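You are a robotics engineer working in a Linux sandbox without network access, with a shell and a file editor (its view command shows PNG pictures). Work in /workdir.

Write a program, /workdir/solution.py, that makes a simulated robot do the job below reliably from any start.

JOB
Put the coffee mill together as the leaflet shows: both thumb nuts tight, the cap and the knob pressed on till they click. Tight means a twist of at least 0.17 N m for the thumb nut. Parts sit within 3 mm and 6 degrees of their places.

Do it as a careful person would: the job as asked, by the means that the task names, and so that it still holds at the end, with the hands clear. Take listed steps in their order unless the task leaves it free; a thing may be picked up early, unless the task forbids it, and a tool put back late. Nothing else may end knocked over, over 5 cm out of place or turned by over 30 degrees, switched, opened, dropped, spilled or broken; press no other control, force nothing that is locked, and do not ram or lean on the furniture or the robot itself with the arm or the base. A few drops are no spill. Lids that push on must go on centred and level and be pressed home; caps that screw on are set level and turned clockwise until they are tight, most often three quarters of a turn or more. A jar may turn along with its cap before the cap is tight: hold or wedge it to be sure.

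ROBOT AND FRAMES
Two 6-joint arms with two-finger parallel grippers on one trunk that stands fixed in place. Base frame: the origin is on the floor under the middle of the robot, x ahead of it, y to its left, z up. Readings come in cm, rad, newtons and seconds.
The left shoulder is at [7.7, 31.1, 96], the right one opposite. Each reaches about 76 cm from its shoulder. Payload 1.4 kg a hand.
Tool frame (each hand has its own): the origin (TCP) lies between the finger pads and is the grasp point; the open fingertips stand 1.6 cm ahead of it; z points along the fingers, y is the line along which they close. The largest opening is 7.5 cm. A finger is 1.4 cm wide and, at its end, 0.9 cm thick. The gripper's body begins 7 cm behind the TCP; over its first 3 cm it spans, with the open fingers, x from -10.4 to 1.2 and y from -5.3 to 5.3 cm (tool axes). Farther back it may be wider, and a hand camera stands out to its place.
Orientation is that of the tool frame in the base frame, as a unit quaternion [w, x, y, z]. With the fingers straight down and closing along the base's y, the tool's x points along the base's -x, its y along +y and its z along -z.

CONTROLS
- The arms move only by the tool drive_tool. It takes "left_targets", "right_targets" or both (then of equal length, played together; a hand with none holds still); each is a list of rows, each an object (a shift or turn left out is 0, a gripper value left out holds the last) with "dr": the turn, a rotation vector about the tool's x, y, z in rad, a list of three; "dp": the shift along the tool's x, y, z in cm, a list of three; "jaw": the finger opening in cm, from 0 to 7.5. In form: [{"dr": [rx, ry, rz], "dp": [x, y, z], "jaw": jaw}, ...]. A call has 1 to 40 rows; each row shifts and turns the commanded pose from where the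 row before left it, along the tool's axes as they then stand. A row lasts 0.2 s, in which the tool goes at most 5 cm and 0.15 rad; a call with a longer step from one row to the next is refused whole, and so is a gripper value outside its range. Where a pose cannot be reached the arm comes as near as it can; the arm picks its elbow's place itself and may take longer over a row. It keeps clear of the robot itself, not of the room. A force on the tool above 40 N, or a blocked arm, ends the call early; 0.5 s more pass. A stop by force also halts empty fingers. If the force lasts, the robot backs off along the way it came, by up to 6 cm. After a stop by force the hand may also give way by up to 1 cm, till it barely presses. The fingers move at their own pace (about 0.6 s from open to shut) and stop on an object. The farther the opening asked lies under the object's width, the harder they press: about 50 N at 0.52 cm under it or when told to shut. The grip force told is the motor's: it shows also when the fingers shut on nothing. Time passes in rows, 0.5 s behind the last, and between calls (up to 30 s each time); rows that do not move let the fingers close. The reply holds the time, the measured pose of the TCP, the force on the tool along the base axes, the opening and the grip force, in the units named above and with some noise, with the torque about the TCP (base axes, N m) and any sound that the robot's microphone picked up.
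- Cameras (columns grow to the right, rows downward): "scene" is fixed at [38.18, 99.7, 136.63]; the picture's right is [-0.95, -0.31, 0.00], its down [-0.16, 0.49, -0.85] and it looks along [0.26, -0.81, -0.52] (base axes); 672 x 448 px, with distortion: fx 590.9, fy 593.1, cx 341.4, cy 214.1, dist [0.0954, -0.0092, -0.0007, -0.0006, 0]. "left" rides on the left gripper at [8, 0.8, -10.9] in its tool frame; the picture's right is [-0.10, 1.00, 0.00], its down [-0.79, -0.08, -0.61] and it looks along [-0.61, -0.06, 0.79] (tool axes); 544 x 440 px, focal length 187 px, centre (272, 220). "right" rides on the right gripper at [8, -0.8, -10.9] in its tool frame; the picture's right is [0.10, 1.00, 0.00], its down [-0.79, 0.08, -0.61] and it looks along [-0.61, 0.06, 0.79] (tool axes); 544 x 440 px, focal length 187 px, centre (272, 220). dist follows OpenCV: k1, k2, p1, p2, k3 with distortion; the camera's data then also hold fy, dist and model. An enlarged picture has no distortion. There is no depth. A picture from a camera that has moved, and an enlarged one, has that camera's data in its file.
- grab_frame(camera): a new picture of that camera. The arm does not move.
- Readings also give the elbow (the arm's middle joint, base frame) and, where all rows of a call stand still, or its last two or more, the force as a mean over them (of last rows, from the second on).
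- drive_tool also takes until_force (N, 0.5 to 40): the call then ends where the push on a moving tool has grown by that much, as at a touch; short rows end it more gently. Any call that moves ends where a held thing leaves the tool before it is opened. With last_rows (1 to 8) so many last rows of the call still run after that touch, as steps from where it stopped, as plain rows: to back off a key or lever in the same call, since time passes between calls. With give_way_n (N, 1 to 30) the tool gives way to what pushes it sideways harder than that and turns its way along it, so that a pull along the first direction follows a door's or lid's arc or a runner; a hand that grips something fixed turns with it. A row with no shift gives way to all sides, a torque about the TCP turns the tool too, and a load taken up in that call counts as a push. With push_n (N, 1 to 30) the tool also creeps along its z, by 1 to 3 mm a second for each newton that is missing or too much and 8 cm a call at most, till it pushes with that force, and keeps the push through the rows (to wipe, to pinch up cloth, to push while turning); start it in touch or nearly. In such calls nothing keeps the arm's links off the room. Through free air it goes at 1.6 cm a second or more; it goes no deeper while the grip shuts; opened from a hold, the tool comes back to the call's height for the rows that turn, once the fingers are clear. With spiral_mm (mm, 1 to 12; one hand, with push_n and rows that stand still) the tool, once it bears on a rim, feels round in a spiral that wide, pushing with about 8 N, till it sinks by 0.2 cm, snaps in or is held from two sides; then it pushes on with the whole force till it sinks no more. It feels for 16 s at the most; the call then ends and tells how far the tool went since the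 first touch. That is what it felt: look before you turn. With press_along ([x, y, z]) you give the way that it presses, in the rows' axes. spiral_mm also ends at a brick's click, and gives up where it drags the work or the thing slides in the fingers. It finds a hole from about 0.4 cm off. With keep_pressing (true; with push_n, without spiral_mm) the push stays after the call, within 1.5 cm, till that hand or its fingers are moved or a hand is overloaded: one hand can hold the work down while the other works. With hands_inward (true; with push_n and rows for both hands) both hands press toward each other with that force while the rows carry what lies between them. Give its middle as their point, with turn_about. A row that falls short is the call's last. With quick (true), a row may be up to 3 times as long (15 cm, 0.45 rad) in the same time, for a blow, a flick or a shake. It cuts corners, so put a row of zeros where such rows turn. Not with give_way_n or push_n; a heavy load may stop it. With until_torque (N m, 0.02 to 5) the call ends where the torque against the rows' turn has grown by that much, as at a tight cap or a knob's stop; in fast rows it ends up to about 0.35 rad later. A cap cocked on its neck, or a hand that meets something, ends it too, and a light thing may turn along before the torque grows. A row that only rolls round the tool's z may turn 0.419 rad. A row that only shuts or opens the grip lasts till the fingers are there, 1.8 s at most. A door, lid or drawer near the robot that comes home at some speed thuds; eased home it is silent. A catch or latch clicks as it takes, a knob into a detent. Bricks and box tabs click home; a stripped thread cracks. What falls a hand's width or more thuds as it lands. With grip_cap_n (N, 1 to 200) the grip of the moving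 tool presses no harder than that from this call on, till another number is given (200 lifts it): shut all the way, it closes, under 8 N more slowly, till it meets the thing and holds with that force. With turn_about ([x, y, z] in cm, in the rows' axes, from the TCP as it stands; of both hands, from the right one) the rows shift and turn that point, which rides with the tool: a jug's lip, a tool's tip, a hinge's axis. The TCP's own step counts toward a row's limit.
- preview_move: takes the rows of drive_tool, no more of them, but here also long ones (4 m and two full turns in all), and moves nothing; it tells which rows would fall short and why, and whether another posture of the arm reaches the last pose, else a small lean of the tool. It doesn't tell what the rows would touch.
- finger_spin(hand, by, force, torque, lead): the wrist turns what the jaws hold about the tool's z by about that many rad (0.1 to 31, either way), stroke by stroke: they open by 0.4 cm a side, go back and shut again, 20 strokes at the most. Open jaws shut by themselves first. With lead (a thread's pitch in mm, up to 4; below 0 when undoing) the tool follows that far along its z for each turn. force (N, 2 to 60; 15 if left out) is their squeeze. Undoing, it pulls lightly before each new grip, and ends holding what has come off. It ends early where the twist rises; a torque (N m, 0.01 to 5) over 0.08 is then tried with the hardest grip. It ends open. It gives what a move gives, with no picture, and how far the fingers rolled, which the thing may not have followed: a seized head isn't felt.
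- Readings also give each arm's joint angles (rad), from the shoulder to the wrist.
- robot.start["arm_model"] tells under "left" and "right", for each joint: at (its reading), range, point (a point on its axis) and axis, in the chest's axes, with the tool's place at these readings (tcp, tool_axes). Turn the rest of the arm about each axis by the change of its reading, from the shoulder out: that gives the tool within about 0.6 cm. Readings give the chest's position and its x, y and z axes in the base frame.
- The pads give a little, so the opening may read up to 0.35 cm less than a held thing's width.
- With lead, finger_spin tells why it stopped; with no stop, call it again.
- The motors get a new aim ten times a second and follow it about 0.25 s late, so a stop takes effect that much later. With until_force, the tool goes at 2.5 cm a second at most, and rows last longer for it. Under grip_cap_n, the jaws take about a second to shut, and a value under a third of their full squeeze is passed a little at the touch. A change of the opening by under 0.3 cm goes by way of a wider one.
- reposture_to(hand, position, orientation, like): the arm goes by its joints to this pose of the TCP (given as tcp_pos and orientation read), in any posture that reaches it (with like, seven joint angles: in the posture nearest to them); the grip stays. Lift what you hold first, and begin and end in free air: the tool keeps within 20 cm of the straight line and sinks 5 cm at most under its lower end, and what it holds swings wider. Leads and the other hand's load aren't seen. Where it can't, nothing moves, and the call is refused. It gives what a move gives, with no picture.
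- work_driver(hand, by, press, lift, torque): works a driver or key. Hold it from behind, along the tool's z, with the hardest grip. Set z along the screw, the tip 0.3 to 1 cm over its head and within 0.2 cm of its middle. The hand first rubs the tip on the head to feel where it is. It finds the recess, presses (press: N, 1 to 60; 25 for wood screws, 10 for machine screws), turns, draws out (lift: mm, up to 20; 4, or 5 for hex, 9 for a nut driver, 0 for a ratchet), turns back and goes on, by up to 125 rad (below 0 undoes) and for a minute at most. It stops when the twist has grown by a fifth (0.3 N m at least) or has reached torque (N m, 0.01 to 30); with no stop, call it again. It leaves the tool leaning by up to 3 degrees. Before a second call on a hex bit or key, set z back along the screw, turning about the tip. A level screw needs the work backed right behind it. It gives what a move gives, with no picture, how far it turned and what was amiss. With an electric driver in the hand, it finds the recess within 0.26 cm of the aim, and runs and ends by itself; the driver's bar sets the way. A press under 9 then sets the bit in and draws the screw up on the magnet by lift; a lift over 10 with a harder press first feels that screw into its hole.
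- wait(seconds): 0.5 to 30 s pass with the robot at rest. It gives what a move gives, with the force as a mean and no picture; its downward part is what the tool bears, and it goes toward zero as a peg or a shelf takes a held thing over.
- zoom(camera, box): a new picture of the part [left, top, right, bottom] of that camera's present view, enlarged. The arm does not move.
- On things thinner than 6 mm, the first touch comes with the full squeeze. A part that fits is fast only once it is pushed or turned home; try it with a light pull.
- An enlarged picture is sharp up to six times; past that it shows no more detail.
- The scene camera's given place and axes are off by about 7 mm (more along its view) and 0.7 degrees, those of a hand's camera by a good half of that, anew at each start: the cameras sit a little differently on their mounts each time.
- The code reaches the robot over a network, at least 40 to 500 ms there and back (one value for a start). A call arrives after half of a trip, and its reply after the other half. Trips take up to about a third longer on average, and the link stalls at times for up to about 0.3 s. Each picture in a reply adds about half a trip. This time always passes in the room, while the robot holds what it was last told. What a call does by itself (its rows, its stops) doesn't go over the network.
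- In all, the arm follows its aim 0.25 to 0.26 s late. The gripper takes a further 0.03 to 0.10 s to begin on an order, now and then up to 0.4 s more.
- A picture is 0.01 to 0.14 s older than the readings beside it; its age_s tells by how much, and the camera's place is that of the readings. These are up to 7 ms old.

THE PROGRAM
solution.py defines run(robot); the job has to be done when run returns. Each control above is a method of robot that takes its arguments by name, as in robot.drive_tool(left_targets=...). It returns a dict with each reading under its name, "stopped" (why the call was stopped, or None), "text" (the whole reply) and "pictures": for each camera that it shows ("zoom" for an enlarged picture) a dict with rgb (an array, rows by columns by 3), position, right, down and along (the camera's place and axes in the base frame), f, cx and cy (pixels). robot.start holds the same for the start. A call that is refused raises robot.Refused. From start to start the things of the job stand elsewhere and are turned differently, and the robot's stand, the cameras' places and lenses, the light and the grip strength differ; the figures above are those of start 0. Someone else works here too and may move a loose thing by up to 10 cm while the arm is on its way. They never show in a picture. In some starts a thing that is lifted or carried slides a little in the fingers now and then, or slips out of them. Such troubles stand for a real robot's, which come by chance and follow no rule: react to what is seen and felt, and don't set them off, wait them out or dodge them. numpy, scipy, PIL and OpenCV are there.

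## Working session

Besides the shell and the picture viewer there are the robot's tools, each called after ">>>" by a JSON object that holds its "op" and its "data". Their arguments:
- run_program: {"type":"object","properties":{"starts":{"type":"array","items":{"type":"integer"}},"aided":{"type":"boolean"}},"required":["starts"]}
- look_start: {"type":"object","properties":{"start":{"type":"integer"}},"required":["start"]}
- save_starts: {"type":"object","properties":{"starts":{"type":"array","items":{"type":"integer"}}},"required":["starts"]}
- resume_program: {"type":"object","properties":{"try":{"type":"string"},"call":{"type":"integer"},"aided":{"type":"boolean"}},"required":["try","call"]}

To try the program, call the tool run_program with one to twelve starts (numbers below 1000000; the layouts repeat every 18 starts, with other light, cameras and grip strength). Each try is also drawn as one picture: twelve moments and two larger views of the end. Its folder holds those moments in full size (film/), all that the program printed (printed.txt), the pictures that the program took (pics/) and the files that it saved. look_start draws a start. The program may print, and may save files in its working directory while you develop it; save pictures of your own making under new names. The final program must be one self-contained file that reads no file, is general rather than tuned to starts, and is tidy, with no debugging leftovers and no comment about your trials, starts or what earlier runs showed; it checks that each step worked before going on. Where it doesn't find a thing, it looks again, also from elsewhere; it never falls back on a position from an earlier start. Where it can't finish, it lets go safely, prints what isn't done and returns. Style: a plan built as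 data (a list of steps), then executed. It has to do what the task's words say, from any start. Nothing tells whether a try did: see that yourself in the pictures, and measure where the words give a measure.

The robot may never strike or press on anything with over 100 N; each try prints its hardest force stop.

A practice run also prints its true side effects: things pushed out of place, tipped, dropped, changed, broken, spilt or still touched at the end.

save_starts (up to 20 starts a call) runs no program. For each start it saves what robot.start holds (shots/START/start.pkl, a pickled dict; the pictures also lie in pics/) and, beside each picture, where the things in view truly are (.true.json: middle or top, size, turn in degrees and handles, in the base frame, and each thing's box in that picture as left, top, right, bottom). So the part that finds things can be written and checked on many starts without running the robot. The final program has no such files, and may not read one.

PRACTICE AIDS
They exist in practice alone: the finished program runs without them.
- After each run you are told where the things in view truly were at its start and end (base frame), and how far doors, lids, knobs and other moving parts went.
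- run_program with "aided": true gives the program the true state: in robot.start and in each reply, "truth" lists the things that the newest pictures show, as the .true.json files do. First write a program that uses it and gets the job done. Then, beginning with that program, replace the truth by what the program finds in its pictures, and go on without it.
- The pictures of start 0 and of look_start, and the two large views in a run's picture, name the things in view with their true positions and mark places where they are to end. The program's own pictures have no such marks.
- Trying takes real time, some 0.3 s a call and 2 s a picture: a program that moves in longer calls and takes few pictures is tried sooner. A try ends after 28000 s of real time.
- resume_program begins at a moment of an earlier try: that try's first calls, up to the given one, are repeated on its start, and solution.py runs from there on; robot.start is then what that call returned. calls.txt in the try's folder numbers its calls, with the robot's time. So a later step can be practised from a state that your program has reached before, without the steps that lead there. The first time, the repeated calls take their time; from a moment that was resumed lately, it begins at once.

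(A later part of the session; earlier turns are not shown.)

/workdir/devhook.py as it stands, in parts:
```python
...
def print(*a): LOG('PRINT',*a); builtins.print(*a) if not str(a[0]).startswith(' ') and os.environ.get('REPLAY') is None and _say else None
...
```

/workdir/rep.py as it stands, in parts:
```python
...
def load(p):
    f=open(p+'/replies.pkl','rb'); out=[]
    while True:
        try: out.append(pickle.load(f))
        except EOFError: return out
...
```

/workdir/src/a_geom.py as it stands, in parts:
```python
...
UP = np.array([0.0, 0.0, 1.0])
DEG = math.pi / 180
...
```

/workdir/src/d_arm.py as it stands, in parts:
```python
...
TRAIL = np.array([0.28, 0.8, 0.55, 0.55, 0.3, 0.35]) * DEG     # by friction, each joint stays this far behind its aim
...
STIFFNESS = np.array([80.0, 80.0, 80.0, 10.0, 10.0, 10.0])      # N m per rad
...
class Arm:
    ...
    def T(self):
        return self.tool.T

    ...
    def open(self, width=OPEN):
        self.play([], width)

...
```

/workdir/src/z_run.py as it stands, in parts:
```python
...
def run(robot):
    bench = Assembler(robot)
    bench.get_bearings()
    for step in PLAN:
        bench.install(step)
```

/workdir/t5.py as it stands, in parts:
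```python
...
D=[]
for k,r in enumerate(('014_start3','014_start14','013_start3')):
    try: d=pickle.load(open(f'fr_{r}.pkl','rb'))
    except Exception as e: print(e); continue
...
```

View /workdir/v/a.png

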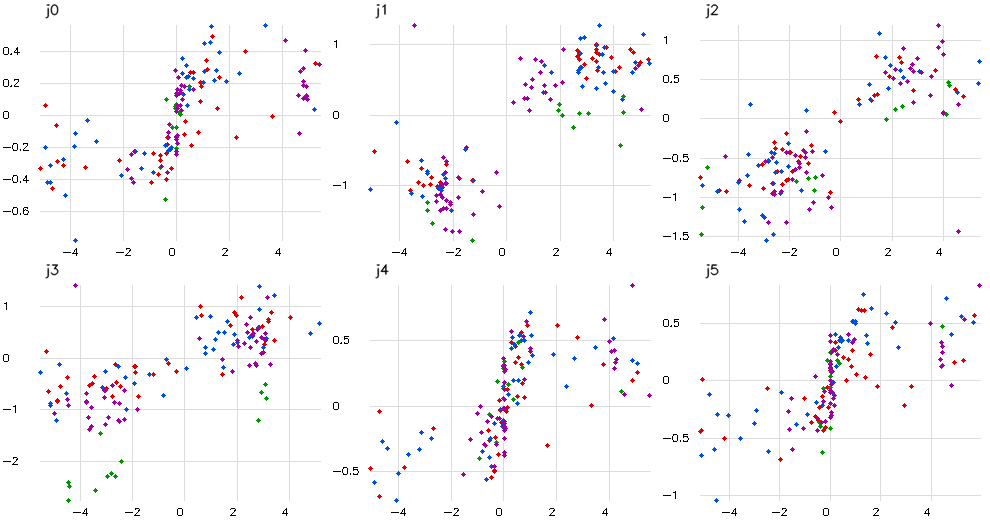

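```bash
cd /workdir; cat > t6.py <<'E'
from ideal import *
from scipy.optimize import least_squares
D=[]
for k,r in enumerate(('014_start3','014_start14','013_start3')):
    for e in pickle.load(open(f'fr_{r}.pkl','rb')):
        e['run']=k; qs=np.vstack([e['q0'],e['qs']]); run=np.zeros(6)
        for j in range(6):
            x=qs[:,j]; dx=np.diff(x); s=np.sign(dx[-1]); n=len(dx)-1
            while n>0 and np.sign(dx[n-1])==s: n-=1
            run[j]=x[-1]-x[n]
        e['len']=run
        if e['free']: D.append(e)
names=sorted({e['held'] for e in D if e['held']}); arms=sorted({(e['run']%2,e['side']) for e in D})
def res(x,full=False):
    w=dict(zip(names,x)); P=x[len(names):].reshape(len(arms),2,6); out=[]
    for e in D:
        sag,tr=P[arms.index((e['run']%2,e['side']))]
        g=0 if not e['held'] else e['J'].T@np.r_[UP,np.cross(e['com'],UP)]/100/STIFFNESS*w[e['held']]/DEG
        out.append(np.where(np.abs(e['len'])>0.4*DEG,(e['aim']-e['q'])/DEG-sag-np.sign(e['len'])*tr-g,np.nan))
    out=np.array(out)
    return out if full else np.r_[np.nan_to_num(out).ravel(),0.3*P[:,0].ravel(),0.3*(P[:,1]-TRAIL/DEG).ravel()]
x=least_squares(res,np.zeros(len(names)+12*len(arms)),loss='soft_l1',f_scale=0.2).x
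print(dict(zip(names,x.round(2))))
for a,p in zip(arms,x[len(names):].reshape(-1,2,6)): print(a,'sag',p[0],'trail',p[1])
R=res(x,True); print(1.48*np.nanmedian(np.abs(R),0),np.nanstd(R,0))
n=np.array([len(e['qs']) for e in D])
for lo,hi in((1,2),(3,5),(6,10),(11,40)):
    m=(n>=lo)&(n<=hi); S=np.sign([e['len'] for e in D]); print(lo,hi,m.sum(),np.nanmean((R*S)[m],0),np.nanstd((R*S)[m],0))
E
python t6.py
```

```text
{'coil spring': np.float64(-0.05), 'cone burr': np.float64(0.47), 'grounds cup': np.float64(0.72), 'hopper': np.float64(2.01), 'ring burr': np.float64(1.89), 'spindle': np.float64(0.65), 'thumb nut': np.float64(0.36)}
(0, 'left') sag [-0.07 -0.11  0.08 -0.07 -0.04 -0.07] trail [0.23 0.85 0.6  0.54 0.34 0.33]
(0, 'right') sag [-0.08 -0.11  0.11 -0.1  -0.09 -0.12] trail [0.28 0.84 0.63 0.48 0.4  0.29]
(1, 'left') sag [ 0.   -0.11 -0.1   0.01  0.02  0.05] trail [0.3  0.79 0.66 0.57 0.39 0.45]
(1, 'right') sag [ 0.04 -0.01 -0.22  0.32 -0.04 -0.1 ] trail [0.32 0.79 0.58 0.67 0.46 0.48]
[0.13 0.19 0.3  0.32 0.16 0.15] [0.14 0.28 0.37 0.35 0.19 0.19]
1 2 30 [ 0.02 -0.01  0.08 -0.    0.05  0.03] [0.14 0.2  0.3  0.31 0.16 0.16]
3 5 111 [ 0.03  0.01 -0.03 -0.05 -0.    0.03] [0.14 0.22 0.28 0.29 0.2  0.2 ]
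6 10 20 [ 0.02 -0.08  0.04  0.08  0.08  0.03] [0.16 0.19 0.44 0.25 0.17 0.2 ]
11 40 46 [-0.04 -0.05  0.    0.01 -0.03 -0.05] [0.13 0.44 0.52 0.51 0.2  0.19]
```

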